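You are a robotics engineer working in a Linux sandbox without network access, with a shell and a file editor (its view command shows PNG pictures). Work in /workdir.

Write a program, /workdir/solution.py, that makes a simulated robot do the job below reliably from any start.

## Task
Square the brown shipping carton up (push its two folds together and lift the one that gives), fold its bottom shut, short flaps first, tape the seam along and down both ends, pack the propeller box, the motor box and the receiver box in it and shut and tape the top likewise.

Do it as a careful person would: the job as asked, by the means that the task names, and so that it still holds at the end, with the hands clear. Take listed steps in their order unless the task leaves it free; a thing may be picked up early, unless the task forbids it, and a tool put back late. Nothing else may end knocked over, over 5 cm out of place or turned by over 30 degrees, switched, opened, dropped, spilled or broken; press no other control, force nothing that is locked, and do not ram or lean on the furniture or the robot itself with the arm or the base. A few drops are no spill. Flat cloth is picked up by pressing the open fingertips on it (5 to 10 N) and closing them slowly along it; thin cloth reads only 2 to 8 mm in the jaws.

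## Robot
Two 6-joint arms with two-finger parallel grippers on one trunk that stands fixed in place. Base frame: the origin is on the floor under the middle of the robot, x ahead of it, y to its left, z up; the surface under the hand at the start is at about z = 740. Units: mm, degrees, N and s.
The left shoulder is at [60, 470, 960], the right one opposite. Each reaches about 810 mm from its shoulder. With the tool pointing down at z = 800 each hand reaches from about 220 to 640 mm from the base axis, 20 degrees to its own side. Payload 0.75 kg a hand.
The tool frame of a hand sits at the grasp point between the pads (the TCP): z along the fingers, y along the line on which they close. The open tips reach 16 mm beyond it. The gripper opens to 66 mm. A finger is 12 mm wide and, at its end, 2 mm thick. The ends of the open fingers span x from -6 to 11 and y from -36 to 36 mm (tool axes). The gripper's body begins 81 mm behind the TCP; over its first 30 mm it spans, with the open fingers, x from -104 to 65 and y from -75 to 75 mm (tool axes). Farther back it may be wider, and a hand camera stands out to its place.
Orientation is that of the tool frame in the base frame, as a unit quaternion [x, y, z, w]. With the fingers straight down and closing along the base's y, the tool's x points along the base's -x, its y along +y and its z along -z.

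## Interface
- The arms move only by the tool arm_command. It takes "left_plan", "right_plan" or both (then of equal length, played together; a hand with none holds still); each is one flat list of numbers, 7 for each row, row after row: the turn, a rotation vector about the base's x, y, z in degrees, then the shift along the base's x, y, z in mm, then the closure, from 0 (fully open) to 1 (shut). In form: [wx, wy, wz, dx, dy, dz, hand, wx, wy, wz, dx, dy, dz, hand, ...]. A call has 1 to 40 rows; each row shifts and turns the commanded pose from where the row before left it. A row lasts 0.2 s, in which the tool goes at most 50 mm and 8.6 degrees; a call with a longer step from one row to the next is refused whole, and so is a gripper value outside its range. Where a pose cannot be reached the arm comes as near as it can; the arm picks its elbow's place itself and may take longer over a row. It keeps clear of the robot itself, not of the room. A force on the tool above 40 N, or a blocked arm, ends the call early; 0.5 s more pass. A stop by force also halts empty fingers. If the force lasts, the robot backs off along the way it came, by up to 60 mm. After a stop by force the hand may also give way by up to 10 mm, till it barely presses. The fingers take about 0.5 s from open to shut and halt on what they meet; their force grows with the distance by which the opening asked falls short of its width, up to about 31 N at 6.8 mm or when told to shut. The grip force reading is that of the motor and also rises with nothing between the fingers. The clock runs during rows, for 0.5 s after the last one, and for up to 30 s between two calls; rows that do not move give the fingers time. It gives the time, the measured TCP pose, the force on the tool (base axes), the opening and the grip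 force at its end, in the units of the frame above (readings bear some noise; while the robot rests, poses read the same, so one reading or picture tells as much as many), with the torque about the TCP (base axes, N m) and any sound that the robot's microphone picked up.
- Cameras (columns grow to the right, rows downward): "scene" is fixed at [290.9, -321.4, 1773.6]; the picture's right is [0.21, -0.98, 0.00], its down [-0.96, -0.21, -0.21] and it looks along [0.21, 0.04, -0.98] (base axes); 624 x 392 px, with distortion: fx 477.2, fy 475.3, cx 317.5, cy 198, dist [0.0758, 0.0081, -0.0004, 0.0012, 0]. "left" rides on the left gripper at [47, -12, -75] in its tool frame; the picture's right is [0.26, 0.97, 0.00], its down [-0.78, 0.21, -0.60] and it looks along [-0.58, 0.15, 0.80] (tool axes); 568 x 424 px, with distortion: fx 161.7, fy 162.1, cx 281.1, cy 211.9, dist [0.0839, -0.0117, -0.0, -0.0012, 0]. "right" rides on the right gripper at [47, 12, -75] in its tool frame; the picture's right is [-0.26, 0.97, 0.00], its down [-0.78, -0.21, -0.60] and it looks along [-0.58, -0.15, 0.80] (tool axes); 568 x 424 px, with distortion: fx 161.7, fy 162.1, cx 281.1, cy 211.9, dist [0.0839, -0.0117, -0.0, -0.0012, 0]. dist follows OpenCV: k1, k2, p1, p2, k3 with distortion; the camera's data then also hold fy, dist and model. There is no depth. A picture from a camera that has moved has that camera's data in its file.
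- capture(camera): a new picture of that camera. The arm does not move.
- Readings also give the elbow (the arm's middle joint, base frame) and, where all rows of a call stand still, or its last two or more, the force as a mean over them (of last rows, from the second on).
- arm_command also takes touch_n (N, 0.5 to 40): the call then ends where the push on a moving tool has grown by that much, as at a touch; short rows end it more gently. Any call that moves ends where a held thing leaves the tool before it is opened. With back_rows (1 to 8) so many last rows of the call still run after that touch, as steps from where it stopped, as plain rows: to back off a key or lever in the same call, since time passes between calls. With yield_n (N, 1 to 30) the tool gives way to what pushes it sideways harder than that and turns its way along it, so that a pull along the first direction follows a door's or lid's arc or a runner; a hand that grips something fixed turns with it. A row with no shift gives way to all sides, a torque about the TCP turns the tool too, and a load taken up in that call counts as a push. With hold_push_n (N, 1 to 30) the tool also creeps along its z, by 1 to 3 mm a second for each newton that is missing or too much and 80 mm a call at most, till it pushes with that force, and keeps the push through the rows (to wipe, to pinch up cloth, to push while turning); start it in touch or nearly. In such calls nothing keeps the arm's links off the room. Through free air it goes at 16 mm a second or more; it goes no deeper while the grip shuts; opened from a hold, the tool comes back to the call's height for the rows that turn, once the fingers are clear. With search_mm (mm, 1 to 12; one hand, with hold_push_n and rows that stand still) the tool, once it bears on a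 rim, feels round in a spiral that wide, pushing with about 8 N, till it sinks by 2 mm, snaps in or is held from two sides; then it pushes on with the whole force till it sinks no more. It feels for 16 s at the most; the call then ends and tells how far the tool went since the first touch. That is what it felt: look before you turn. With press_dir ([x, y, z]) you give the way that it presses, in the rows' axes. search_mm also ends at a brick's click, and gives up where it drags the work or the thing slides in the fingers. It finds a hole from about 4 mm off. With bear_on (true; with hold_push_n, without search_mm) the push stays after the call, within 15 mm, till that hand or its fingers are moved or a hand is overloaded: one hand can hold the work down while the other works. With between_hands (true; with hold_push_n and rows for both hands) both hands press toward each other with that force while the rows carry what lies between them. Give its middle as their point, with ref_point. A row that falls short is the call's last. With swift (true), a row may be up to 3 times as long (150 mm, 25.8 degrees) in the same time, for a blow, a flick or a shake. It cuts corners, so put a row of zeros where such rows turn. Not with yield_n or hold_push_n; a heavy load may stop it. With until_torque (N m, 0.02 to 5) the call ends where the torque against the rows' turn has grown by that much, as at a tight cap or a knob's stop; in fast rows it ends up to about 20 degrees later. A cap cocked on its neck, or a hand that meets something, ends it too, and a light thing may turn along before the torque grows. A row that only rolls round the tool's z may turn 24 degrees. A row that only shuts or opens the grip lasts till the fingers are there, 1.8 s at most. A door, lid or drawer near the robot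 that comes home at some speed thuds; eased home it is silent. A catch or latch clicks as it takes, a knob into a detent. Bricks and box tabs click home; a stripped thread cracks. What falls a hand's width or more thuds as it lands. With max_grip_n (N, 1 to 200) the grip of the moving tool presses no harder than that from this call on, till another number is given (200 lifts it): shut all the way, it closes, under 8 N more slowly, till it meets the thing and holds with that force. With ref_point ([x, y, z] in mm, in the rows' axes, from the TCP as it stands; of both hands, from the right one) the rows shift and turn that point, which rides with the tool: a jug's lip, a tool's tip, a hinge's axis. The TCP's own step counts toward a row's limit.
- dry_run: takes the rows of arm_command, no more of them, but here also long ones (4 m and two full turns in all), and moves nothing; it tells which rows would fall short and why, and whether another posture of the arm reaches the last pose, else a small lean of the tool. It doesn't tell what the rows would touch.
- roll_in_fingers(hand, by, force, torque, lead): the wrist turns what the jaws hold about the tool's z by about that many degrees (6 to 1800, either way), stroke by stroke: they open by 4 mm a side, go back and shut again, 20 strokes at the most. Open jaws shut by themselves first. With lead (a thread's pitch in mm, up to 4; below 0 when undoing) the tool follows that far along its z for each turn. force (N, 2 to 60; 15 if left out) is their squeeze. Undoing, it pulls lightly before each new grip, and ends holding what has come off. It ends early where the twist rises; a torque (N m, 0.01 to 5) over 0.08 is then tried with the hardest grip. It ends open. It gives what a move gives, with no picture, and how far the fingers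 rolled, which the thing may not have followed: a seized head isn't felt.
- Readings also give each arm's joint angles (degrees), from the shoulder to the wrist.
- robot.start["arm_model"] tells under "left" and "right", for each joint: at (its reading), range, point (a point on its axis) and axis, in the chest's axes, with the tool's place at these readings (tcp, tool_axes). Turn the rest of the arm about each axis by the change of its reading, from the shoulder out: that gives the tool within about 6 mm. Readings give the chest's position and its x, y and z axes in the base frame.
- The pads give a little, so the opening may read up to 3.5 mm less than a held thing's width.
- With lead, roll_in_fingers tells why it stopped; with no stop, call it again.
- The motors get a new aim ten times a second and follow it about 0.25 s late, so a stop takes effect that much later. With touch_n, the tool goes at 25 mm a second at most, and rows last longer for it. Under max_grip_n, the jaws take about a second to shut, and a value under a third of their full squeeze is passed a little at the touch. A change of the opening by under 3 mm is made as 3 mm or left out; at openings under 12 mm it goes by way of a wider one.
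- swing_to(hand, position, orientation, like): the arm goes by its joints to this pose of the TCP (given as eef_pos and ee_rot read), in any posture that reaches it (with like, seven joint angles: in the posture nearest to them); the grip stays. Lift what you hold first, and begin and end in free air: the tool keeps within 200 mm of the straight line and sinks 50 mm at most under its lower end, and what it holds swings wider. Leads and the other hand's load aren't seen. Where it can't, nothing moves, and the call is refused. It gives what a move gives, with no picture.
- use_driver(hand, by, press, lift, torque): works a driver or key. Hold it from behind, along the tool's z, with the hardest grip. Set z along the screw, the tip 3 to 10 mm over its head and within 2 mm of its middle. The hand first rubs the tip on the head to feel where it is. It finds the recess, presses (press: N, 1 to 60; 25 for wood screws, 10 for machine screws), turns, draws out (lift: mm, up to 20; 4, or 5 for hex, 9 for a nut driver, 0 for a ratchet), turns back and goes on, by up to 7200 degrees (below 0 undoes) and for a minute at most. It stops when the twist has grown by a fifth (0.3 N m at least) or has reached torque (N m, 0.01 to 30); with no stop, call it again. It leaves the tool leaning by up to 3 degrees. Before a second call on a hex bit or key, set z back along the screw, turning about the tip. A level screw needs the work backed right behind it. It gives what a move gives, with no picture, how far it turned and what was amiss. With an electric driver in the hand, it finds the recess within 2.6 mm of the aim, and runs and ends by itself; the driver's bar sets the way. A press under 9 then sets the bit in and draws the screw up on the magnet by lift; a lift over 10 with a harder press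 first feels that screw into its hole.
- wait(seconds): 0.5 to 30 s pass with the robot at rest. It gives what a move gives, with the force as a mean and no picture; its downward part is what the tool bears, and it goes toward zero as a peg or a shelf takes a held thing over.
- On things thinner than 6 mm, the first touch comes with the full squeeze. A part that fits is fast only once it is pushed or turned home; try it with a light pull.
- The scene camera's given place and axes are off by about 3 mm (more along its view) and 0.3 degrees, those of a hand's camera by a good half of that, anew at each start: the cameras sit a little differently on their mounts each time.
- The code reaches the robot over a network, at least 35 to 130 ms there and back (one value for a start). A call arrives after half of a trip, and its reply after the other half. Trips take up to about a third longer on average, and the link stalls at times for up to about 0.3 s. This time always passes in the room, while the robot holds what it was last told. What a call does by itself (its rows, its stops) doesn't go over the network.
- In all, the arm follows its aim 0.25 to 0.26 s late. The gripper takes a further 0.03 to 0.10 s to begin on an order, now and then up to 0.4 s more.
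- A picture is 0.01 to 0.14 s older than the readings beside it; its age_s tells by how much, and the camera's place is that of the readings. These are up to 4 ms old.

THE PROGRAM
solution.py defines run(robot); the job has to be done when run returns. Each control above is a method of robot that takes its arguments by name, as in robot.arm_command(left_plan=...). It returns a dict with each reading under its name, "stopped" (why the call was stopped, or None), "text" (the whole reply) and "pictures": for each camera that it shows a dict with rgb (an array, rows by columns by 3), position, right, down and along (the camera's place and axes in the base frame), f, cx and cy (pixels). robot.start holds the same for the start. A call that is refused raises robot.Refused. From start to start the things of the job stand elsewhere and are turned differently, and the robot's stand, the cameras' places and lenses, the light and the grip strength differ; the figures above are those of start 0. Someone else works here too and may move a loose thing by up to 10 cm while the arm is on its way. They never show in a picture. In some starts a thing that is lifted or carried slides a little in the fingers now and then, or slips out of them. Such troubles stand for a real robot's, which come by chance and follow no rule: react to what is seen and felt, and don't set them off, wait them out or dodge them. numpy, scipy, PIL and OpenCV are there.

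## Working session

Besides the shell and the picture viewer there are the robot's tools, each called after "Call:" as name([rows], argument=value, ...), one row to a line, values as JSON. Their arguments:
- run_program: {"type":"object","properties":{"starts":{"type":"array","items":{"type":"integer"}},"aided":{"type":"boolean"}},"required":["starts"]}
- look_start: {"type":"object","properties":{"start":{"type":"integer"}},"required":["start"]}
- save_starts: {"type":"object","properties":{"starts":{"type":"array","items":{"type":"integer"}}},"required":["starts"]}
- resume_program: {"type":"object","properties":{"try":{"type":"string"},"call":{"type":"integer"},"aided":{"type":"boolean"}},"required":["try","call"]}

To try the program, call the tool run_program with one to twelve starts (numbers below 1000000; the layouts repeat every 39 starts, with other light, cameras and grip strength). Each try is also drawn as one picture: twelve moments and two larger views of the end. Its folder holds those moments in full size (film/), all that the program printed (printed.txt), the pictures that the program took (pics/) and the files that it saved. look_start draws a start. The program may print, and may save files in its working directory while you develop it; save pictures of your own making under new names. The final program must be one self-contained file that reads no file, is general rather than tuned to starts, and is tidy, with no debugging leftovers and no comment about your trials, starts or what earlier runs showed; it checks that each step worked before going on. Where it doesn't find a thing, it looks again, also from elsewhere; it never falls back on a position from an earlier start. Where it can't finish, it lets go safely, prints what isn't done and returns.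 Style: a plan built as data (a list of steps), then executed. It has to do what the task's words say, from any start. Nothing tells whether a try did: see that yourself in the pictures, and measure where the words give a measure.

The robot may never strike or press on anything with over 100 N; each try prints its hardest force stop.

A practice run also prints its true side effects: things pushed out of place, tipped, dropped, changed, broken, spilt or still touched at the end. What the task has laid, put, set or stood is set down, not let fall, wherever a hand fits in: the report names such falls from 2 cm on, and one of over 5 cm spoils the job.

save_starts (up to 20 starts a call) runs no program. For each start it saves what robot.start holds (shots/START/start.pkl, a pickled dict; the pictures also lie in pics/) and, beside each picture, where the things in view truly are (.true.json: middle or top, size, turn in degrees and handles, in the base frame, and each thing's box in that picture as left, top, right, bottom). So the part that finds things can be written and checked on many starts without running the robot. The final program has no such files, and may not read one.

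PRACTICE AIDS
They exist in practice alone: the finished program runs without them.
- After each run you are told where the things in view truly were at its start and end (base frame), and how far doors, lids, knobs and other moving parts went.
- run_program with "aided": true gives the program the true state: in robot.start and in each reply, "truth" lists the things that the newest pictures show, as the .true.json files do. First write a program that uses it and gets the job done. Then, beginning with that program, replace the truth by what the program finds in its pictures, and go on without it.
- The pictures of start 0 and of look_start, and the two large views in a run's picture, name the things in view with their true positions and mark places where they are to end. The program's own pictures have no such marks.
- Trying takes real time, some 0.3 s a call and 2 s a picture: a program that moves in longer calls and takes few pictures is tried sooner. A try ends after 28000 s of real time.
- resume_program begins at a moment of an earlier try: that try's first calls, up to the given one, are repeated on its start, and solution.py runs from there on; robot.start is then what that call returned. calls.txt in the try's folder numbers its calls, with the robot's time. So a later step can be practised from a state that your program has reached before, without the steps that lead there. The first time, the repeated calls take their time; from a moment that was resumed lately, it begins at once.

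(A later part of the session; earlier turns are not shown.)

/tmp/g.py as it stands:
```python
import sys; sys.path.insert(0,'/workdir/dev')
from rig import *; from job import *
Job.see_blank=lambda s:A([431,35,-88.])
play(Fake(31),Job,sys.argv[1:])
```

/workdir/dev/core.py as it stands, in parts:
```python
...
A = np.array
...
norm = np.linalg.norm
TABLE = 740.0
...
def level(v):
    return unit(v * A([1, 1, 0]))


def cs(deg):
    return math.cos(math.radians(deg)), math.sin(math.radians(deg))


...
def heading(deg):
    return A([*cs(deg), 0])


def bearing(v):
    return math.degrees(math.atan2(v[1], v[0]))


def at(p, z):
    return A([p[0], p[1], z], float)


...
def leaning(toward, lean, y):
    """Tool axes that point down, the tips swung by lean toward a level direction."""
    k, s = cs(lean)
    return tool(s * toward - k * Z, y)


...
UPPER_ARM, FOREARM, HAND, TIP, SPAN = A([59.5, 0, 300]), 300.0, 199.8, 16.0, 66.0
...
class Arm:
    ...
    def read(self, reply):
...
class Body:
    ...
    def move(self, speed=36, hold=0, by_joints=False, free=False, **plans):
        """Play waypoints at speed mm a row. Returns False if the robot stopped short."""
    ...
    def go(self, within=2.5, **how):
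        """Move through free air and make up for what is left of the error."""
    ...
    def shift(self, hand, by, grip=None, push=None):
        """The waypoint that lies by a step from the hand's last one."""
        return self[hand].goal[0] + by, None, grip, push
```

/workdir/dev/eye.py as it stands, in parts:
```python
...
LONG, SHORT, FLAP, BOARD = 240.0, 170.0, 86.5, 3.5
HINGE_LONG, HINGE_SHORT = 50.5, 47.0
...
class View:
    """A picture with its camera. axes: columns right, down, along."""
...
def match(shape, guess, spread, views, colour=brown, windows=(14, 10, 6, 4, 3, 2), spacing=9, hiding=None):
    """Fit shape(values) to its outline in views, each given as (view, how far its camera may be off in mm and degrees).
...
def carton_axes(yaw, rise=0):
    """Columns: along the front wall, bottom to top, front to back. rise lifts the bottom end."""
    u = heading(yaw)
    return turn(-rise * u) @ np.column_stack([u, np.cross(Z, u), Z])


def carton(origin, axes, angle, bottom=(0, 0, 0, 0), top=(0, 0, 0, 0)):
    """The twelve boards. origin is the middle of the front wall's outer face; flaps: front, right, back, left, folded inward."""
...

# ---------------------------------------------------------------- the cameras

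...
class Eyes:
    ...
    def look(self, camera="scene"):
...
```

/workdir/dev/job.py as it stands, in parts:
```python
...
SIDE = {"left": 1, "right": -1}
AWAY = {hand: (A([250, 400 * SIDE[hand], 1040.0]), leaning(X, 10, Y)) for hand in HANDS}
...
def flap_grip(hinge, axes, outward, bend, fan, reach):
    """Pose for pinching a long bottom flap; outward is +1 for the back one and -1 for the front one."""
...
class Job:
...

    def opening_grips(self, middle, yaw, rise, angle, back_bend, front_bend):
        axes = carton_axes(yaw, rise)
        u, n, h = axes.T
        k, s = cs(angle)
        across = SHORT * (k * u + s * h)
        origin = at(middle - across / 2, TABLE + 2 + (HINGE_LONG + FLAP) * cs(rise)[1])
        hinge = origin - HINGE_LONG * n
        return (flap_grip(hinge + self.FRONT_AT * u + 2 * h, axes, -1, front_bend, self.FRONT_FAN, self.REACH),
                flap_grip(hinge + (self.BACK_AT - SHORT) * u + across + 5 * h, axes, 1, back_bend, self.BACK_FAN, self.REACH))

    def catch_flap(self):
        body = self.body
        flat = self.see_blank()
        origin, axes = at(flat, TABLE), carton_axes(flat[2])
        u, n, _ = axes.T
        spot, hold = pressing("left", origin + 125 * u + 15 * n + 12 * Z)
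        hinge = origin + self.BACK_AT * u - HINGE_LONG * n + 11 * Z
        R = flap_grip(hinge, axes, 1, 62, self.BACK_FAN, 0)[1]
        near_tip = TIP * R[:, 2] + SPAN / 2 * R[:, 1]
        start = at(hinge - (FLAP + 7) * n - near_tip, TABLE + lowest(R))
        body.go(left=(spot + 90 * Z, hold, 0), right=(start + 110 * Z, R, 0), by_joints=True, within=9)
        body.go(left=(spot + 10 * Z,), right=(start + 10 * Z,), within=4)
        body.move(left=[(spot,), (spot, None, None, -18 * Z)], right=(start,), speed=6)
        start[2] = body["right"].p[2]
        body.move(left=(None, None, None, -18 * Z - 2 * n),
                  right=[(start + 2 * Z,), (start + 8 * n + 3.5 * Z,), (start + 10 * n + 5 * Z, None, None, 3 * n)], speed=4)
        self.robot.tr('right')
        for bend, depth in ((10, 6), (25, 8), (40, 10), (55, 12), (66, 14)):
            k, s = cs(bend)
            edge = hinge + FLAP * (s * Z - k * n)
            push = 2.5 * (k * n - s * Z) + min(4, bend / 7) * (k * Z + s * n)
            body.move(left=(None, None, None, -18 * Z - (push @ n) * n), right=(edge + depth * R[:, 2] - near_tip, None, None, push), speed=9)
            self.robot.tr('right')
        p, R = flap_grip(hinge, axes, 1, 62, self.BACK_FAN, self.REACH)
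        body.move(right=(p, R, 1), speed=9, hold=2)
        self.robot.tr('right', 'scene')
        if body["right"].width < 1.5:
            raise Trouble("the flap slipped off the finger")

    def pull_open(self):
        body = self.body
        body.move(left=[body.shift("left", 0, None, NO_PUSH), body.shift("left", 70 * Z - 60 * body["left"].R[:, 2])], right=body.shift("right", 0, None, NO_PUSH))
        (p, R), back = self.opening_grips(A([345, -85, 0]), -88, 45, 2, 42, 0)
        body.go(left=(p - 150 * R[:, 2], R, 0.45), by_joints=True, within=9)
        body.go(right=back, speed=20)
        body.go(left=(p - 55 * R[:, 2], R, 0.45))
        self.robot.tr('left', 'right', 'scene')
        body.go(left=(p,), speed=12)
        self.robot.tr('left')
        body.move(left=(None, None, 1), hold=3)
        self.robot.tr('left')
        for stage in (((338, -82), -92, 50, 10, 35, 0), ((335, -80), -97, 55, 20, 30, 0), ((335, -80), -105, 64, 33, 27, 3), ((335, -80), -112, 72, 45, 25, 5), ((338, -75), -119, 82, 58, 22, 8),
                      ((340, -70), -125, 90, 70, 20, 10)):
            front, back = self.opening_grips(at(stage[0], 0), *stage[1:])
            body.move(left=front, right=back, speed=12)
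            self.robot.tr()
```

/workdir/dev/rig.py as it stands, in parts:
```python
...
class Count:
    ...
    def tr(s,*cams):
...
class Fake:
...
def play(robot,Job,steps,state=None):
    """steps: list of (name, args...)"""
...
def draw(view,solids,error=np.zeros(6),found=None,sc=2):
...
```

```bash
cd /workdir; dev/L
```

```text
/workdir/runs/038_start31
== catch_flap
   blank [433.1  36.7 -88.2] [431.0, 35.0, 742.0] -88.0
[55 68s]  L p[442 -79 857] e[-4 0 -3] r[0 0 0] F[-7 9 2] w66 R p[316 -143 879] e[0 1 -2] r[0 0 0] F[-3 -7 2] w66
[56 69s]  L p[446 -78 778] e[0 1 -2] r[0 0 0] F[-6 10 3] w66 R p[314 -144 780] e[-2 -1 -2] r[0 0 0] F[-1 0 4] w66
[57 71s]  L p[447 -79 770] e[1 1 0] r[0 0 0] F[-4 6 24] w66 R p[315 -142 774] e[-1 1 2] r[-1 -1 2] F[-10 -12 20] w66
[58 72s]  L p[447 -79 770] e[1 1 -1] r[0 0 0] F[4 -2 27] w66 R p[327 -142 777] e[0 1 -2] r[0 0 0] F[-4 -1 -5] w66
    truth [432.0, 35.0, 742.0] -89.0 0 BW=178 LW=2
[60 74s]  L p[447 -79 770] e[1 0 -1] r[0 0 0] F[5 -5 28] w66 R p[327 -142 786] e[0 0 -5] r[0 0 0] F[-1 1 -10] w66
    truth [432.0, 35.0, 742.0] -88.0 0 BBF=-6 BW=178 LW=2
[62 75s]  L p[447 -79 770] e[1 0 -1] r[0 0 0] F[1 4 28] w66 R p[331 -142 804] e[-4 0 -6] r[-1 0 0] F[-6 0 -12] w66
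    truth [432.0, 35.0, 742.0] -88.0 0 BBF=-18 BW=178 LW=2
[64 76s]  L p[447 -79 770] e[1 0 -1] r[0 0 0] F[7 -4 26] w66 R p[340 -140 820] e[-8 1 -7] r[-1 0 1] F[-9 -2 -7] w66
    truth [432.0, 35.0, 742.0] -88.0 0 BBF=-32 BW=178 LW=2
[66 78s]  L p[447 -79 770] e[1 0 -1] r[0 0 0] F[7 -4 26] w66 R p[362 -139 836] e[-3 1 -5] r[-1 0 0] F[-6 1 -8] w66
    truth [432.0, 35.0, 742.0] -88.0 0 BBF=-51 BW=178 LW=2
[68 79s]  L p[447 -79 770] e[1 0 -1] r[0 0 0] F[1 6 26] w66 R p[377 -139 845] e[-4 1 -2] r[0 0 0] F[-12 -7 -2] w66
    truth [432.0, 35.0, 742.0] -88.0 0 BBF=-63 BW=178 LW=2
[70 81s]  R p[358 -142 825] e[6 -2 5] r[0 -1 1] F[-5 -2 16] w3
    truth [436.0, 40.0, 746.0] -85.0 2 BBF=-58 BW=178 LW=2
   saved 72
== pull_open
[73 83s]  L p[425 -48 880] e[2 1 -7] r[1 0 0] F[7 -10 -4] w66 R p[354 -141 822] e[3 0 3] r[0 -1 0] F[0 0 10] w3
[74 86s]  L p[156 -28 1023] e[-1 -4 -1] r[0 0 0] F[0 -11 -1] w36
[75 88s]  R p[314 -177 956] e[0 -1 -4] r[-1 0 0] F[0 2 -6] w3
[76 89s]  R p[315 -177 959] e[1 -1 -2] r[-1 0 0] F[1 1 -7] w2
[77 90s]  L p[219 -66 966] e[0 0 1] r[0 0 0] F[0 9 1] w36
    truth BBF=-43 BW=178 LW=2 RW=2
[81 92s]  L p[254 -90 933] e[1 1 2] r[0 0 0] F[-2 9 2] w36
    truth [343.0, 2.0, 838.0] -88.0 43 BBF=-43 BW=178 LW=2 RW=2
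[83 93s]  L p[251 -92 930] e[-2 -1 -1] r[0 0 0] F[-2 10 2] w2
    truth [344.0, 1.0, 839.0] -88.0 44 BBF=-41 fBF=2 BW=178 LW=2 RW=2
[85 95s]  L p[245 -84 945] e[-1 -1 -2] r[1 0 0] F[1 -11 -1] w2 R p[311 -172 983] e[0 -2 -2] r[-1 0 0] F[0 0 -8] w2
    truth [336.0, 3.0, 846.0] -92.0 49 BBF=-36 BW=172 LW=8 RW=8
[87 96s]  L p[241 -77 959] e[2 0 -1] r[0 0 0] F[2 -11 -1] w2 R p[317 -166 1007] e[1 -3 -2] r[-1 0 0] F[-6 -8 -6] w2
    truth [330.0, 4.0, 853.0] -96.0 53 BBF=-32 BW=163 LW=17 RW=17
[89 97s]  L p[241 -68 977] e[7 2 -3] r[1 0 0] F[2 0 -5] w2 R p[338 -162 1030] e[-2 -2 -2] r[0 0 1] F[-9 -8 -6] w2
    truth [327.0, 4.0, 862.0] -104.0 60 BBF=-31 BW=152 LW=28 RW=28
[91 99s]  L p[245 -63 989] e[14 5 -4] r[1 -1 1] F[-1 8 -4] w2 R p[360 -161 1038] e[-3 0 1] r[0 0 2] F[-10 -9 -3] w3
    truth [325.0, 5.0, 869.0] -110.0 67 BBF=-30 fTF=3 BW=144 LW=36 RW=36
[93 100s]  L p[253 -57 1000] e[22 8 -3] r[0 -1 2] F[-2 12 -3] w2 R p[390 -163 1029] e[-1 -2 5] r[1 0 2] F[-11 -9 2] w3
    truth [324.0, 11.0, 875.0] -115.0 78 BBF=-28 fBF=-5 fTF=10 LTF=-5 BW=136 LW=44 RW=44
[95 101s]  L p[248 -61 1008] e[16 5 1] r[0 0 3] F[-2 12 -2] w2 R p[415 -164 1012] e[3 -3 9] r[1 -1 2] F[-8 -8 7] w3
    truth [307.0, 8.0, 877.0] -121.0 88 BBF=-23 fBF=-8 BTF=-4 fTF=12 LTF=-4 BW=121 LW=59 RW=59
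   saved 96
```

```bash
cd /workdir; dev/V 1; dev/V 3 0.9 -10 -9 -7 -5 -3 -1
```

```text
0:066_scene 1:067_scene 2:073_right 3:075_right 4:078_right 5:080_right 6:082_right 7:084_right 8:087_right 9:088_scene 10:095_left 11:096_right 12:097_scene 13:099_left 14:101_left 15:103_scene 16:105_scene 17:107_scene 18:109_scene 19:111_scene 20:113_scene
```

View /workdir/v/a.png

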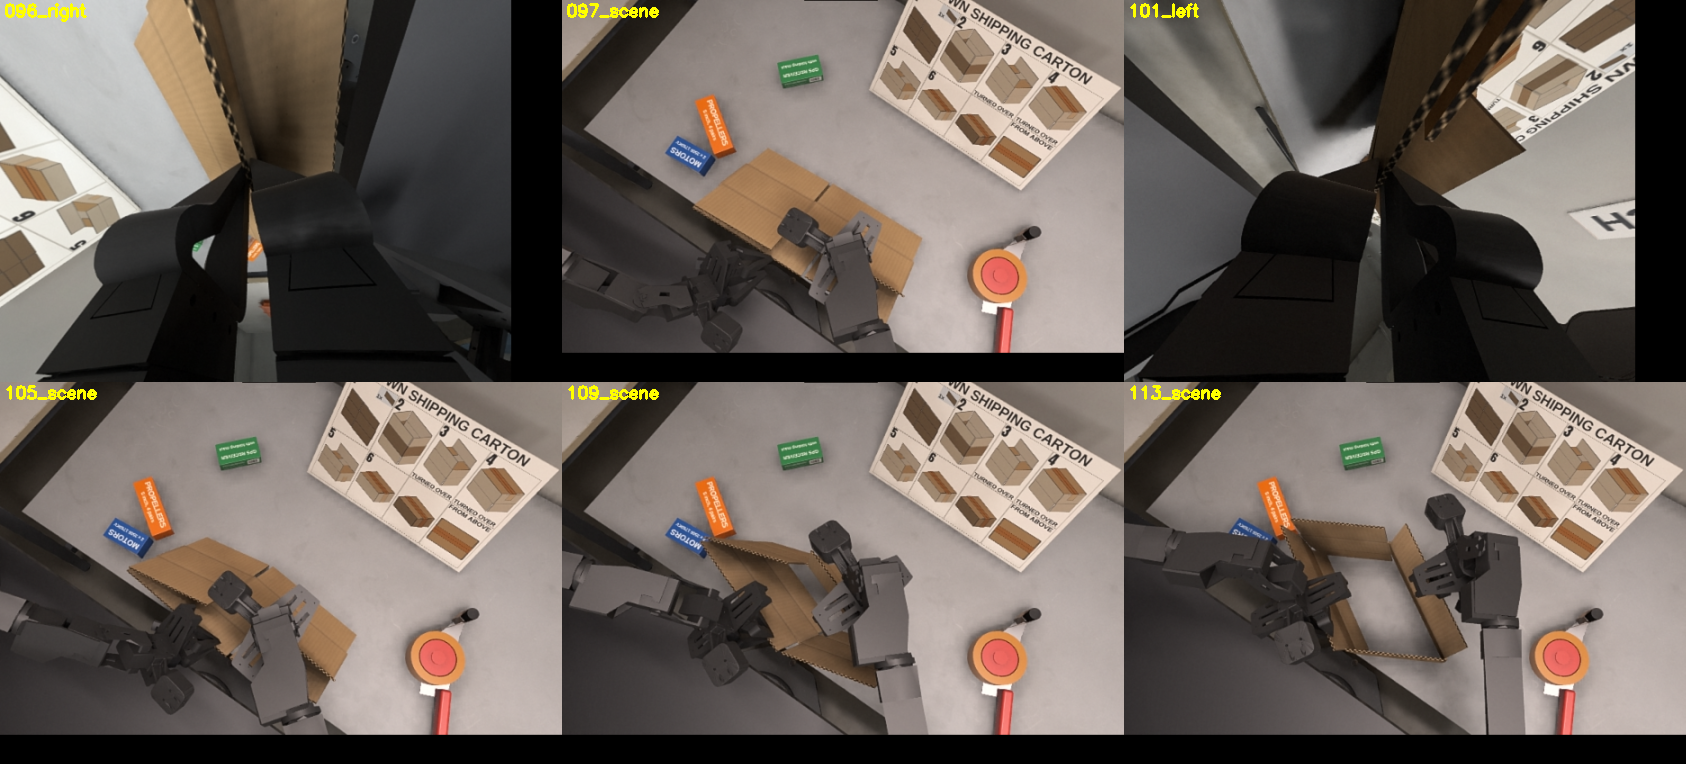

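```bash
cd /workdir; python3 - <<'E'
s=open('dev/job.py').read()
s=s.replace('-18 * Z','-15 * Z')
a=s.index('    def opening_grips'); b=s.index('    def catch_flap')
s=s[:a]+'''    def opening_grips(self, x, y, yaw, rise, lift, angle, back_bend, front_bend, pull):
        axes = carton_axes(yaw, rise)
        u, n, h = axes.T
        k, s = cs(angle)
        across = SHORT * (k * u + s * h)
        origin = at(A([x, y, 0]) - across / 2, TABLE + lift + (HINGE_LONG + FLAP) * cs(rise)[1])
        hinge = origin - HINGE_LONG * n
        front = flap_grip(hinge + self.FRONT_AT * u + 2 * h, axes, -1, front_bend, self.FRONT_FAN, self.REACH)
        back = flap_grip(hinge + (self.BACK_AT - SHORT) * u + across + 5 * h, axes, 1, back_bend, self.BACK_FAN, self.REACH)
        force = pull * (k * h - s * u)
        return (*front, None, -force), (*back, None, force)

'''+s[b:]
a=s.index('    def pull_open')
s=s[:a]+'''    def pull_open(self):
        body = self.body
        body.move(left=[body.shift("left", 0, None, NO_PUSH), body.shift("left", 70 * Z - 60 * body["left"].R[:, 2])],
                  right=body.shift("right", 0, None, NO_PUSH))
        (p, R, *_), back = self.opening_grips(345, -85, -88, 45, 2, 2, 42, 0, 0)
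        body.go(left=(p - 150 * R[:, 2], R, 0.45), by_joints=True, within=9)
        body.go(right=back, speed=20)
        body.go(left=(p - 55 * R[:, 2], R, 0.45))
        body.go(left=(p,), speed=12)
        body.move(left=(None, None, 1), hold=3)
        self.robot.tr('left')
        for stage in ((338, -82, -92, 50, 10, 10, 35, 0, 1), (335, -80, -97, 55, 16, 20, 30, 0, 2), (335, -80, -105, 64, 20, 33, 27, 3, 3),
                      (335, -80, -112, 72, 20, 45, 25, 5, 3), (340, -75, -119, 82, 20, 58, 22, 8, 3), (350, -70, -125, 90, 18, 72, 20, 10, 3),
                      (360, -70, -120, 90, 14, 48, 15, 0, 0), (360, -70, -120, 90, -2, 48, 15, 0, 0)):
            front, back = self.opening_grips(*stage)
            body.move(left=front, right=back, speed=12)
            self.robot.tr()
        body.move(left=(None, None, 0.5), right=(None, None, 0.5), hold=3)
        body.move(**{hand: body.shift(hand, -60 * body[hand].R[:, 2]) for hand in HANDS}, speed=15)
        body.go(**AWAY, by_joints=True, within=99)
        self.robot.tr('scene', 'left', 'right')
'''
open('dev/job.py','w').write(s)
E
python3 /tmp/g.py catch_flap pull_open 2>&1 | grep -A99 "== pull" | grep -v "^\[" | cut -c9-
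```

```text
open
hh 11 plat 58 tab 2 thing 999 l[-55  38  75   0  27   0] q6>20 r[ 58  21 116 -44  30   1] q6>30
hh 2 plat 58 tab 83 thing 999 l[-94  12  96  55  55 -21] q6>30
hh 91 plat 62 tab 102 thing 999 r[ 49   5 103   1  67 -43] q6>33
hh 74 plat 111 tab 206 thing 999 l[-86  23  90  59  46 -22] q6>45
hh 40 plat 77 tab 172 thing 999 l[-82  31  85  60  41 -21] q6>41
hh 40 plat 80 tab 175 thing 999 l[-82  31  85  60  41 -21] q6>41
hh 42 plat 90 tab 185 thing 999 l[-81  26  87  49  38 -10] q6>38 r[ 51   3  99  -2  71 -37] q6>69
hh 53 plat 119 tab 214 thing 999 l[-79  22  87  34  36   6] q6>36 r[ 51   4  92  -2  78 -32] q6>74
hh 50 plat 141 tab 236 thing 999 l[-76  19  86  12  38  30] q6>36 r[ 46   9  80   3  87 -28] q6>81
hh 58 plat 162 tab 257 thing 999 l[-73  19  81  -4  45  48] q6>40 r[ 42  14  73   8  92 -25] q6>89
hh 78 plat 177 tab 272 thing 999 l[-69  22  74 -16  56  61] q6>48 r[ 36  20  67  14  94 -23] q6>93
hh 95 plat 187 tab 282 thing 999 l[-66  27  64 -22  68  67] q6>59 r[ 32  26  63  20  94 -21] q6>94
hh 22 plat 189 tab 284 thing 999 l[-59  39  43 -24  84  61] q6>71 r[ 35  22  70  15  91 -25] q6>91
hh 22 plat 173 tab 268 thing 999 l[-59  39  47 -25  81  62] q6>81 r[ 35  22  73  15  88 -26] q6>88
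hh 22 plat 173 tab 264 thing 999 l[-59  39  47 -25  81  62] q6>81 r[ 35  22  73  15  88 -26] q6>88
hh 29 plat 186 tab 278 thing 999 l[-56  37  39 -25  90  61] q6>83 r[ 33  23  60  15 100 -24] q6>92
hh 86 plat 215 tab 310 thing 999 l[-24 -36 126   4  81 -25] q6>81 r[ 24 -36 126  -4  81  25] q6>81
```

```bash
cd /workdir; python3 - <<'E'
s=open('dev/job.py').read()
s=s.replace('''        body.move(left=[body.shift("left", 0, None, NO_PUSH), body.shift("left", 70 * Z - 60 * body["left"].R[:, 2])],
                  right=body.shift("right", 0, None, NO_PUSH))
        (p, R, *_), back = self.opening_grips(345, -85, -88, 45, 2, 2, 42, 0, 0)
        body.go(left=(p - 150 * R[:, 2], R, 0.45), by_joints=True, within=9)
''','''        back_off = level(SHOULDER["left"] - body["left"].p)
        body.move(left=[body.shift("left", 0, None, NO_PUSH), body.shift("left", 30 * Z + 30 * back_off),
                        body.shift("left", 150 * Z + 130 * back_off)], right=body.shift("right", 0, None, NO_PUSH))
        (p, R, *_), back = self.opening_grips(345, -85, -88, 45, 2, 2, 42, 0, 0)
        body.go(left=(p - 150 * R[:, 2], R, 0.45), by_joints=True, within=9)
''')
s=s.replace("(360, -70, -120, 90, 14, 48, 15, 0, 0), (360, -70, -120, 90, -2, 48, 15, 0, 0)","(350, -60, -119, 90, 14, 54, 20, 6, 0), (350, -60, -119, 90, -2, 54, 20, 6, 0)")
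open('dev/job.py','w').write(s)
E
python3 /tmp/g.py catch_flap pull_open 2>&1 | grep -A99 "== pull" | grep -v "^\[" | cut -c9- | sed -n '2,4p;14,19p'
```

```text
hh 11 plat 58 tab 2 thing 999 l[-54  19 101  -1  20   2] q6>16 r[ 58  21 116 -44  30   1] q6>30
hh 30 plat 58 tab 83 thing 999 l[-94  12  96  55  55 -21] q6>24
hh 91 plat 62 tab 102 thing 999 r[ 49   5 103   1  67 -43] q6>33
hh 62 plat 187 tab 281 thing 999 l[-62  29  62 -22  71  63] q6>69 r[ 34  26  64  20  95 -26] q6>95
hh 62 plat 171 tab 265 thing 999 l[-62  29  65 -22  68  64] q6>68 r[ 34  26  67  20  92 -27] q6>92
hh 62 plat 169 tab 260 thing 999 l[-62  29  65 -22  68  64] q6>68 r[ 34  26  67  20  92 -27] q6>92
hh 69 plat 182 tab 273 thing 999 l[-59  24  62 -22  75  63] q6>70 r[ 31  28  53  20 105 -25] q6>95
hh 110 plat 215 tab 310 thing 999 l[-24 -36 126   4  81 -25] q6>76 r[ 24 -36 126  -4  81  25] q6>81
```

Call:
resume_program(try="037_start31", call=53, aided=true)

```text
start 31: the program ran to its end; ended at 113 s after 50 calls; force stops 0; side effects: none; picture: runs/039_start31/film.png
truly, at the start (base frame, mm): brown shipping carton middle [416.0, -46.0, 742.0], turned -87.0 degrees; propeller box middle [431.0, 207.0, 757.0], turned -108.0 degrees; brown shipping carton inside top [371.0, -48.0, 828.0], turned -87.0 degrees; motor box middle [327.0, 258.0, 760.0], turned 94.0 degrees; receiver box middle [642.0, 177.0, 755.0], turned 137.0 degrees; brown shipping carton left bottom flap middle [324.0, -15.0, 749.0], turned to 0.0 degrees (shut 90.0, open 0.0); brown shipping carton front bottom flap middle [322.0, -50.0, 742.0], turned to 0.0 degrees (shut 90.0, open 0.0); brown shipping carton left wall middle [414.0, -11.0, 749.0], turned to 2.0 degrees (shut 90.0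, open 0.0); brown shipping carton back bottom flap middle [330.0, -220.0, 752.0], turned to 0.0 degrees (shut 90.0, open 0.0); brown shipping carton left top flap middle [504.0, -6.0, 749.0], turned to 0.0 degrees (shut 90.0, open 0.0); brown shipping carton back wall middle [424.0, -215.0, 752.0], turned to 178.0 degrees (shut 90.0, open 0.0); brown shipping carton front top flap middle [510.0, -41.0, 742.0], turned to 0.0 degrees (shut 90.0, open 0.0); brown shipping carton back top flap middle [518.0, -211.0, 752.0], turned to 0.0 degrees (shut 90.0, open 0.0)
truly, at the end (base frame, mm): brown shipping carton middle [319.0, 17.0, 876.0], turned -117.0 degrees; propeller box middle [429.0, 234.0, 757.0], turned -109.0 degrees; brown shipping carton inside top [397.0, -22.0, 921.0], turned -117.0 degrees; motor box middle [327.0, 258.0, 760.0], turned 94.0 degrees; receiver box middle [642.0, 177.0, 755.0], turned 137.0 degrees; brown shipping carton right bottom flap middle [285.0, -174.0, 966.0], turned to 0.0 degrees (shut 90.0, open 0.0); brown shipping carton right wall middle [285.0, -174.0, 876.0], turned to 40.1 degrees (shut 90.0, open 0.0); brown shipping carton back bottom flap middle [378.0, -157.0, 967.0], turned to -23.4 degrees (shut 90.0, open 0.0); brown shipping carton back wall middle [363.0, -150.0, 876.0], turned to 139.9 degrees (shut 90.0, open 0.0); brown shipping carton right top flap middle [286.0, -174.0, 787.0], turned to 0.4 degrees (shut 90.0, open 0.0); red tape gun middle [443.0, -466.0, 769.0], turned 22.0 degrees; brown shipping carton back top flap middle [362.0, -150.0, 783.0], turned to 1.0 degrees (shut 90.0, open 0.0); brown shipping carton left bottom flap middle [397.0, 42.0, 966.0], turned to -1.3 degrees (shut 90.0, open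 0.0); brown shipping carton front bottom flap middle [318.0, 17.0, 970.0], turned to -1.2 degrees (shut 90.0, open 0.0); brown shipping carton left wall middle [396.0, 41.0, 876.0], turned to 40.1 degrees (shut 90.0, open 0.0)
truly, parts that move: brown shipping carton left bottom flap turns from 90 (shut) to 0 (open) degrees: 0 at the start, -1.6 to 0 on the way, -1.3 at the end; brown shipping carton front bottom flap turns from 90 (shut) to 0 (open) degrees: 0 at the start, -7.5 to 2 on the way, -1.2 at the end; brown shipping carton left wall turns from 90 (shut) to 0 (open) degrees: 2 at the start, 2 to 72.6 on the way, 40.1 at the end; brown shipping carton back bottom flap turns from 90 (shut) to 0 (open) degrees: 0 at the start, -62.6 to 0 on the way, -23.4 at the end; brown shipping carton left top flap turns from 90 (shut) to 0 (open) degrees: 0 at the start, -1.3 to 0 on the way, -1.1 at the end; brown shipping carton back wall turns from 90 (shut) to 0 (open) degrees: 178 at the start, 107.4 to 178 on the way, 139.9 at the end; brown shipping carton front top flap turns from 90 (shut) to 0 (open) degrees: 0 at the start, 0 to 1.5 on the way, 0.3 at the end; brown shipping carton back top flap turns from 90 (shut) to 0 (open) degrees: 0 at the start, -1.6 to 2.4 on the way, 1 at the end
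```

```bash
cd /workdir; dev/L | sed -n '18,99p'; dev/V 3 0.9 -3 -2 -1
```

```text
    truth [431.0, 35.0, 742.0] -88.0 0 BBF=-63 BW=178 LW=2
[70 80s]  R p[359 -143 825] e[8 -2 5] r[-1 -1 1] F[-5 -3 13] w3
    truth [436.0, 40.0, 745.0] -85.0 2 BBF=-58 BW=178 LW=2
   saved 72
== pull_open
[73 83s]  L p[370 25 918] e[1 0 -2] r[0 0 0] F[5 -8 -4] w66 R p[353 -141 821] e[2 0 1] r[0 0 1] F[0 -1 7] w4
[74 86s]  L p[157 -28 1024] e[-1 -4 -1] r[0 0 0] F[0 -2 -4] w36
[75 88s]  R p[314 -178 956] e[0 -2 -5] r[-1 0 0] F[2 1 -5] w3
[76 89s]  R p[315 -178 959] e[1 -2 -1] r[0 0 0] F[1 0 -6] w2
[77 90s]  L p[219 -66 966] e[1 0 0] r[0 0 0] F[-1 8 0] w36
[78 92s]  L p[254 -89 932] e[1 2 1] r[0 0 0] F[-2 9 2] w36
[79 93s]  L p[254 -91 931] e[1 0 0] r[0 0 0] F[-2 10 0] w36
[80 94s]  L p[252 -91 930] e[-2 0 -1] r[1 0 0] F[0 11 0] w2
    truth [345.0, 1.0, 839.0] -88.0 44 BBF=-42 fBF=2 LBF=-2 BTF=-2 BW=178 LW=2 RW=2
[82 95s]  L p[242 -84 950] e[-4 -1 -5] r[1 0 0] F[1 -12 -1] w2 R p[312 -173 991] e[1 -3 -3] r[-1 0 0] F[2 1 -8] w2
    truth [331.0, 3.0, 851.0] -92.0 51 BBF=-34 BW=171 LW=9 RW=9
[84 97s]  L p[232 -78 969] e[-6 -1 -6] r[1 0 -1] F[2 -7 -1] w2 R p[319 -166 1024] e[2 -3 0] r[0 0 0] F[-6 -8 -6] w2
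    truth [321.0, 1.0, 862.0] -97.0 55 BBF=-30 BW=159 LW=21 RW=21
[86 98s]  L p[226 -73 991] e[-8 -2 -7] r[1 0 -1] F[2 -2 -6] w2 R p[341 -162 1050] e[1 -2 1] r[0 0 0] F[-8 -6 -5] w2
    truth [311.0, -2.0, 875.0] -105.0 63 BBF=-28 BW=145 LW=35 RW=35
[88 100s]  L p[225 -69 1007] e[-6 -1 -4] r[1 0 0] F[-2 9 -4] w2 R p[363 -163 1055] e[1 -1 1] r[0 0 0] F[-10 -8 -6] w2
    truth [301.0, -3.0, 884.0] -112.0 72 BBF=-26 fBF=-4 BW=134 LW=46 RW=46
[90 101s]  L p[227 -67 1017] e[-7 -2 -4] r[0 0 -1] F[-4 12 -5] w2 R p[393 -162 1043] e[0 -1 1] r[0 0 0] F[-11 -8 -5] w2
    truth [294.0, -2.0, 889.0] -119.0 82 BBF=-23 fBF=-6 BW=121 LW=59 RW=59
[92 102s]  L p[232 -70 1019] e[-7 -2 -4] r[0 1 0] F[-5 13 -6] w2 R p[424 -159 1020] e[0 1 2] r[0 0 1] F[-13 -7 -2] w2
    truth [292.0, -2.0, 889.0] -124.0 90 BBF=-21 fBF=-8 BW=107 LW=73 RW=73
[94 104s]  L p[267 -56 1017] e[1 1 -2] r[1 0 1] F[-6 13 -5] w2 R p[412 -157 1014] e[1 -1 -1] r[0 0 1] F[12 7 3] w2
    truth [313.0, 19.0, 886.0] -118.0 92 BBF=-19 fBF=-6 BW=128 LW=52 RW=52
[96 105s]  L p[270 -55 1009] e[4 2 6] r[-1 0 1] F[3 -3 14] w3 R p[414 -158 1010] e[3 -1 11] r[1 -1 0] F[10 2 18] w3
    truth [316.0, 18.0, 876.0] -118.0 90 BBF=-22 fBF=-3 BTF=2 BW=129 LW=51 RW=51
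[98 107s]  L p[270 -55 1010] e[4 2 6] r[-1 0 1] F[2 -4 1] w33 R p[413 -158 1000] e[2 -1 1] r[0 0 0] F[2 1 3] w33
[99 109s]  L p[274 -30 1052] e[0 -1 -4] r[0 0 0] F[1 -2 -5] w33 R p[427 -171 1053] e[0 -1 -2] r[0 0 0] F[-13 -7 -6] w33
[100 113s]  L p[250 400 1045] e[0 0 5] r[0 -1 0] F[5 -3 2] w33 R p[251 -400 1045] e[1 0 5] r[0 -1 0] F[5 2 4] w33
    truth [319.0, 17.0, 876.0] -117.0 90 BBF=-23 BW=140 LW=40 RW=40
   saved 103
```

View /workdir/v/a.png

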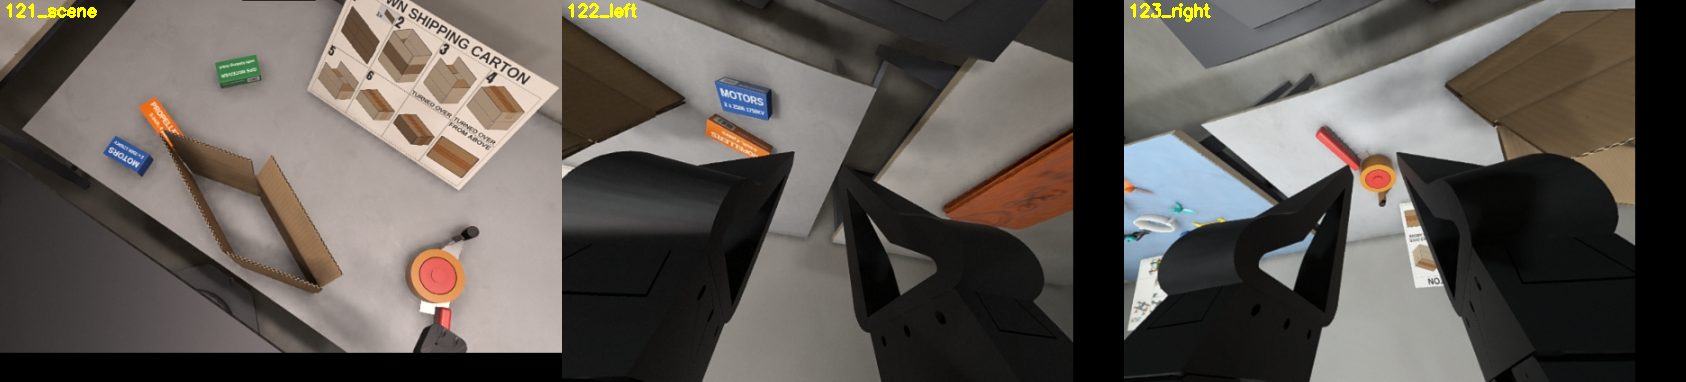

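```bash
cd /workdir; python3 - <<'E'
s=open('dev/eye.py').read()
s=s.replace('''# ---------------------------------------------------------------- the cameras''','''def standing(values, shut_below=False):
    """The carton on end: its middle, yaw and wall angle, then the folds of the four flaps that point up."""
    x, y, yaw, angle, *flaps = values
    axes = carton_axes(yaw, 90)
    k, s = cs(angle)
    middle = A([x, y, TABLE + HINGE_LONG + (0 if shut_below else FLAP)])
    origin = middle - axes @ [SHORT / 2 * k, 0, SHORT / 2 * s + BOARD / 2]
    return carton(origin, axes, angle, flaps, [90 * shut_below] * 4)


# ---------------------------------------------------------------- the cameras''')
open('dev/eye.py','w').write(s)
E
cat > /tmp/v.py <<'E'
import sys; sys.path.insert(0,'/workdir/dev')
from rig import *; from job import *
import json,glob
def load(run,name,state=None):
    f=glob.glob(f'/workdir/runs/{run}*/pics/{name}*.png')[0]; d=json.load(open(f[:-4]+'.json')); d['rgb']=cv2.imread(f)[:,:,::-1]
    v=View(d)
    if state: v.shift(pickle.load(open(glob.glob(f'/workdir/runs/{run}*/{state}.pkl')[0],'rb')).eyes.scene_error)
    return v
if __name__=='__main__':
    v=load('039','121',103); rng=np.random.default_rng(0)
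    for i in range(8):
        g=A([350,-60,-119,40,0,0,-23,0.])+rng.normal(size=8)*[12,12,5,7,2,2,4,2]*(i>0); t=time.time()
        f=match(standing,g,[20,20,8,10,4,4,8,4],[(v,0,0)],windows=(20,14,10,6,4,3,2)); print(g[:4],f.values,round(f.share,2),match.doubt[:8],round(time.time()-t,2))
    cv2.imwrite('v/a.png',draw(v,standing(f.values),found=match.found[0]))
    u=heading(-117); h=np.cross(Z,u); print((A([319,17,0])+[363,-150,0])/2)
E
python3 /tmp/v.py
```

```text
[ 350.  -60. -119.   40.] [ 341.4  -63.8 -116.4   39.8   -0.2   -1.1  -24.7   -1.4] 0.97 [0.5 0.7 0.3 0.4 0.5 0.6 0.8 0.8] 0.12
[ 341.6  -75.2 -122.1   40.3] [ 341.4  -63.8 -116.4   39.8   -0.3   -1.2  -24.7   -1.4] 0.97 [0.5 0.7 0.3 0.4 0.5 0.6 0.8 0.8] 0.11
[ 343.5  -63.8 -116.9   47.3] [ 341.4  -63.8 -116.4   39.8   -0.2   -0.9  -24.6   -1.3] 0.97 [0.5 0.7 0.3 0.4 0.5 0.7 0.8 0.8] 0.11
[ 360.8  -58.9 -122.7   33.5] [ 341.4  -63.8 -116.4   39.8   -0.2   -1.1  -24.7   -1.4] 0.96 [0.5 0.7 0.3 0.4 0.5 0.7 0.8 0.8] 0.11
[ 348.1  -53.5 -117.9   42.5] [ 341.6  -63.9 -116.5   39.9   -0.3   -1.2  -24.5   -1. ] 0.97 [0.5 0.7 0.3 0.4 0.5 0.7 0.9 0.8] 0.11
[ 334.9  -41.8 -112.3   45.5] [ 341.6  -63.9 -116.5   39.9   -0.3   -1.1  -24.4   -1. ] 0.97 [0.5 0.7 0.3 0.4 0.5 0.6 0.9 0.8] 0.12
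[ 371.6  -44.2 -117.2   31.5] [ 341.4  -63.7 -116.4   39.8   -0.2   -1.1  -24.8   -1.3] 0.96 [0.5 0.7 0.3 0.4 0.5 0.7 0.8 0.8] 0.12
[ 355.2  -51.6 -124.9   35.4] [ 341.5  -63.9 -116.4   39.9   -0.3   -1.2  -24.5   -1.3] 0.97 [0.5 0.7 0.3 0.4 0.5 0.6 0.8 0.8] 0.11
[341.  -66.5   0. ]
```

View /workdir/v/a.png

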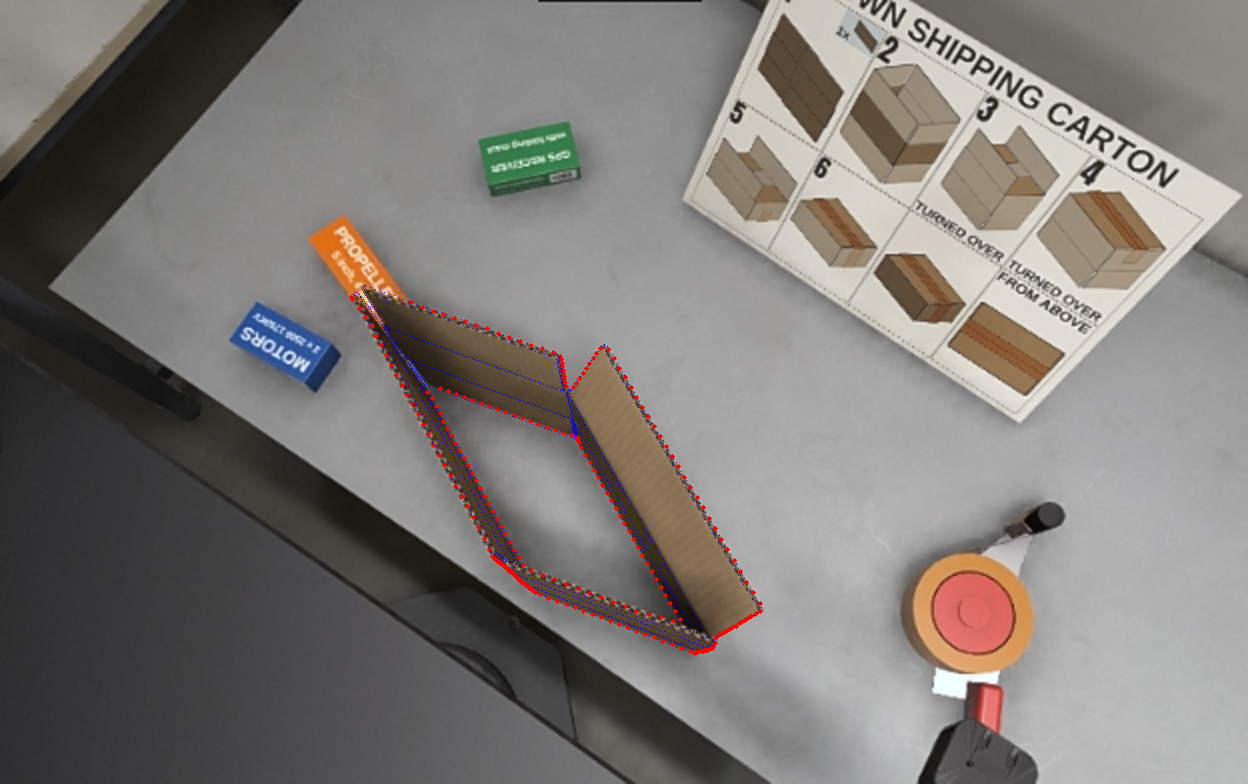

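```bash
cd /workdir; cat >> dev/job.py <<'E'

    def see_carton(self, guess, spread=(20, 20, 8, 10, 8, 8, 8, 8)):
        fit = match(standing, guess, spread, [(self.eyes.look(), 0, 0)], windows=(20, 14, 10, 6, 4, 3, 2))
        print('   carton', fit.values, round(fit.share, 2))
        self.carton = fit.values
        return fit.values

    def fold_grips(self, middle, diagonal, angle, depth, width, push):
        k, s = cs(angle)
        across = A([LONG + SHORT * k, SHORT * s])
        e, bisector = heading(diagonal), heading(diagonal - bearing(across) + angle / 2)
        grips = {}
        for hand, side in SIDE.items():
            R = leaning(side * bisector, 65, np.cross(Z, side * bisector))
            tips = at(middle, TABLE + FLAP + HINGE_LONG) - side * (e * norm(across) / 2 - depth * bisector)
            grips[hand] = tips - TIP * R[:, 2], R, 1 - width / SPAN, side * push * e
        return grips

    def push_folds(self, goal=118):
        body = self.body
        x, y, yaw, rest = self.see_carton(A([350, -60, -119, 42, 0, 0, -23, 0]))[:4]
        k, s = cs(rest)
        start, end = A([x, y, yaw + bearing([LONG + SHORT * k, SHORT * s])]), A([380, -70, -85])
        body.go(**self.fold_grips(start, start[2], rest, -40, 44, 0), by_joints=True, within=5)
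        body.go(**self.fold_grips(start, start[2], rest, 14, 44, 0), speed=15, within=99)
        self.robot.tr('left', 'right')
        for share in np.linspace(0, 1, 7):
            angle = rest + share * (goal - rest)
            k, s = cs(angle)
            force = min(620, 200 + 22 * (angle - rest)) * math.hypot(LONG + SHORT * k, SHORT * s) / (LONG * SHORT * s)
            k, s = cs(angle / 2)
            reach, place = 15 + 12 * share, start + share * (end - start)
            body.move(**self.fold_grips(place, place[2], angle, reach * k, 2 * reach * s + 5, force), speed=7)
            self.robot.tr()
        body.move(**self.fold_grips(end, end[2], goal - 32, -8, 50, 0), speed=10)
        body.move(**self.fold_grips(end, end[2], goal - 32, -50, 50, 0), speed=20)
        body.go(**AWAY, by_joints=True, within=99)
        self.robot.tr()
        self.see_carton(A([*end[:2], end[2] - 35, 90, *self.carton[4:]]))
E
cat > solution.py <<'E'
import sys; sys.path.insert(0,'/workdir/dev')
from rig import *; from job import *
def run(robot):
    play(robot,Job,['push_folds'],'039_start31/103.pkl')
E
cat > /tmp/g.py <<'E'
import sys; sys.path.insert(0,'/workdir/dev')
from rig import *; from job import *
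Job.see_blank=lambda s:A([431,35,-88.])
def sc(s,g,*a,**k): s.carton=A(g,float); return s.carton
Job.see_carton=sc
def away(j): j.body.go(**AWAY,by_joints=True)
def put(j,*v): j.carton=A(v,float)
play(Fake(31),Job,[away]+[eval(a) if '(' in a else a for a in sys.argv[1:]])
E
python3 /tmp/g.py push_folds 2>&1 | grep -v "^\[" | cut -c9- 
```

```text
hh 188 plat 204 tab 299 thing 999 l[-24 -36 126   4  81 -25] q6>81 r[ 24 -36 126  -4  81  25] q6>81
folds
hh 454 plat 51 tab 112 thing 999 l[-17  27 114 -80  65 137] q6>65 r[  -3    9  149   85   65 -156] q6>65
hh 350 plat 51 tab 112 thing 999 l[-25  28 111 -85  61 134] q6>60 r[  11   10  147   97   60 -155] q6>60
hh 342 plat 52 tab 113 thing 999 l[-26  28 111 -85  61 134] q6>61 r[  11   10  147   97   60 -155] q6>60
hh 314 plat 56 tab 113 thing 999 l[-29  27 114 -91  57 136] q6>56 r[  12   13  140   92   61 -151] q6>61
hh 289 plat 76 tab 113 thing 999 l[-32  25 117 -98  52 138] q6>52 r[  12   17  134   87   63 -148] q6>62
hh 263 plat 96 tab 113 thing 999 l[ -35   25  118 -105   48  140] q6>47 r[  13   20  128   82   65 -144] q6>64
hh 234 plat 100 tab 113 thing 999 l[ -39   24  119 -115   43  143] q6>43 r[  15   23  121   78   68 -141] q6>66
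hh 202 plat 90 tab 113 thing 999 l[ -43   24  119 -126   38  148] q6>38 r[  16   27  114   74   71 -138] q6>69
hh 167 plat 82 tab 113 thing 999 l[ -48   24  118 -140   33  155] q6>33 r[  18   31  105   70   75 -135] q6>72
hh 187 plat 83 tab 112 thing 999 l[ -37   20  127 -122   43  150] q6>35 r[   8   28  112   69   75 -138] q6>75
hh 339 plat 77 tab 112 thing 999 l[ -31   17  134 -119   47  152] q6>44 r[   2   29  110   64   79 -139] q6>77
hh 390 plat 75 tab 122 thing 999 l[-24 -36 126   4  81 -25] q6>48 r[ 24 -36 126  -4  81  25] q6>79
```

```bash
cd /workdir; sed -i 's/R = leaning(side \* bisector, 65, np.cross(Z, side \* bisector))/R = leaning(side * bisector, 65, np.cross(side * bisector, Z))/; s/A(\[380, -70, -85\])/A([380, -70, -90])/' dev/job.py; python3 /tmp/g.py push_folds 2>&1 | grep -v "^\[" | cut -c9- | sed -n '4p;12p'
```

```text
hh 446 plat 51 tab 92 thing 999 l[-17  27 114 -80  65 -43] q6>65 r[ -3   9 149  85  65  24] q6>65
hh 167 plat 98 tab 92 thing 999 l[ -44   26  115 -127   36  -33] q6>35 r[ 18  28 112  75  70  43] q6>68
```

Call:
resume_program(try="039_start31", call=103, aided=true)

```text
start 31: the program ran to its end; ended at 138 s after 24 calls; force stops 0; side effects: none; picture: runs/040_start31/film.png
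truly, at the start (base frame, mm): brown shipping carton middle [416.0, -46.0, 742.0], turned -87.0 degrees; propeller box middle [431.0, 207.0, 757.0], turned -108.0 degrees; brown shipping carton inside top [371.0, -48.0, 828.0], turned -87.0 degrees; motor box middle [327.0, 258.0, 760.0], turned 94.0 degrees; receiver box middle [642.0, 177.0, 755.0], turned 137.0 degrees; brown shipping carton left bottom flap middle [324.0, -15.0, 749.0], turned to 0.0 degrees (shut 90.0, open 0.0); brown shipping carton front bottom flap middle [322.0, -50.0, 742.0], turned to 0.0 degrees (shut 90.0, open 0.0); brown shipping carton left wall middle [414.0, -11.0, 749.0], turned to 2.0 degrees (shut 90.0, open 0.0); brown shipping carton back bottom flap middle [330.0, -220.0, 752.0], turned to 0.0 degrees (shut 90.0, open 0.0); brown shipping carton left top flap middle [504.0, -6.0, 749.0], turned to 0.0 degrees (shut 90.0, open 0.0); brown shipping carton back wall middle [424.0, -215.0, 752.0], turned to 178.0 degrees (shut 90.0, open 0.0); brown shipping carton front top flap middle [510.0, -41.0, 742.0], turned to 0.0 degrees (shut 90.0, open 0.0); brown shipping carton back top flap middle [518.0, -211.0, 752.0], turned to 0.0 degrees (shut 90.0, open 0.0)
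truly, at the end (base frame, mm): brown shipping carton middle [334.0, 11.0, 876.0], turned -104.0 degrees; propeller box middle [429.0, 234.0, 757.0], turned -109.0 degrees; motor box middle [327.0, 258.0, 760.0], turned 94.0 degrees; receiver box middle [642.0, 177.0, 755.0], turned 137.0 degrees; brown shipping carton right bottom flap middle [325.0, -189.0, 966.0], turned to 0.0 degrees (shut 90.0, open 0.0); brown shipping carton right wall middle [325.0, -189.0, 876.0], turned to 28.1 degrees (shut 90.0, open 0.0); brown shipping carton back bottom flap middle [397.0, -160.0, 966.0], turned to -25.1 degrees (shut 90.0, open 0.0); brown shipping carton back wall middle [379.0, -155.0, 876.0], turned to 151.9 degrees (shut 90.0, open 0.0); brown shipping carton right top flap middle [325.0, -189.0, 787.0], turned to 0.3 degrees (shut 90.0, open 0.0); red tape gun middle [443.0, -466.0, 769.0], turned 22.0 degrees; brown shipping carton back top flap middle [378.0, -155.0, 783.0], turned to 0.9 degrees (shut 90.0, open 0.0); brown shipping carton left bottom flap middle [387.0, 44.0, 966.0], turned to 1.2 degrees (shut 90.0, open 0.0); brown shipping carton front bottom flap middle [333.0, 11.0, 970.0], turned to -1.2 degrees (shut 90.0, open 0.0); brown shipping carton left wall middle [388.0, 44.0, 876.0], turned to 28.1 degrees (shut 90.0, open 0.0)
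truly, parts that move: brown shipping carton left bottom flap turns from 90 (shut) to 0 (open) degrees: 0 at the start, -1.6 to 9.5 on the way, 1.2 at the end; brown shipping carton front bottom flap turns from 90 (shut) to 0 (open) degrees: 0 at the start, -7.5 to 2 on the way, -1.2 at the end; brown shipping carton left wall turns from 90 (shut) to 0 (open) degrees: 2 at the start, 2 to 72.6 on the way, 28.1 at the end; brown shipping carton back bottom flap turns from 90 (shut) to 0 (open) degrees: 0 at the start, -62.6 to 0 on the way, -25.1 at the end; brown shipping carton left top flap turns from 90 (shut) to 0 (open) degrees: 0 at the start, -1.3 to 0 on the way, -0.9 at the end; brown shipping carton back wall turns from 90 (shut) to 0 (open) degrees: 178 at the start, 107.4 to 178 on the way, 151.9 at the end; brown shipping carton front top flap turns from 90 (shut) to 0 (open) degrees: 0 at the start, -8.2 to 1.5 on the way, 0.1 at the end; brown shipping carton back top flap turns from 90 (shut) to 0 (open) degrees: 0 at the start, -1.6 to 2.4 on the way, 0.9 at the end
```

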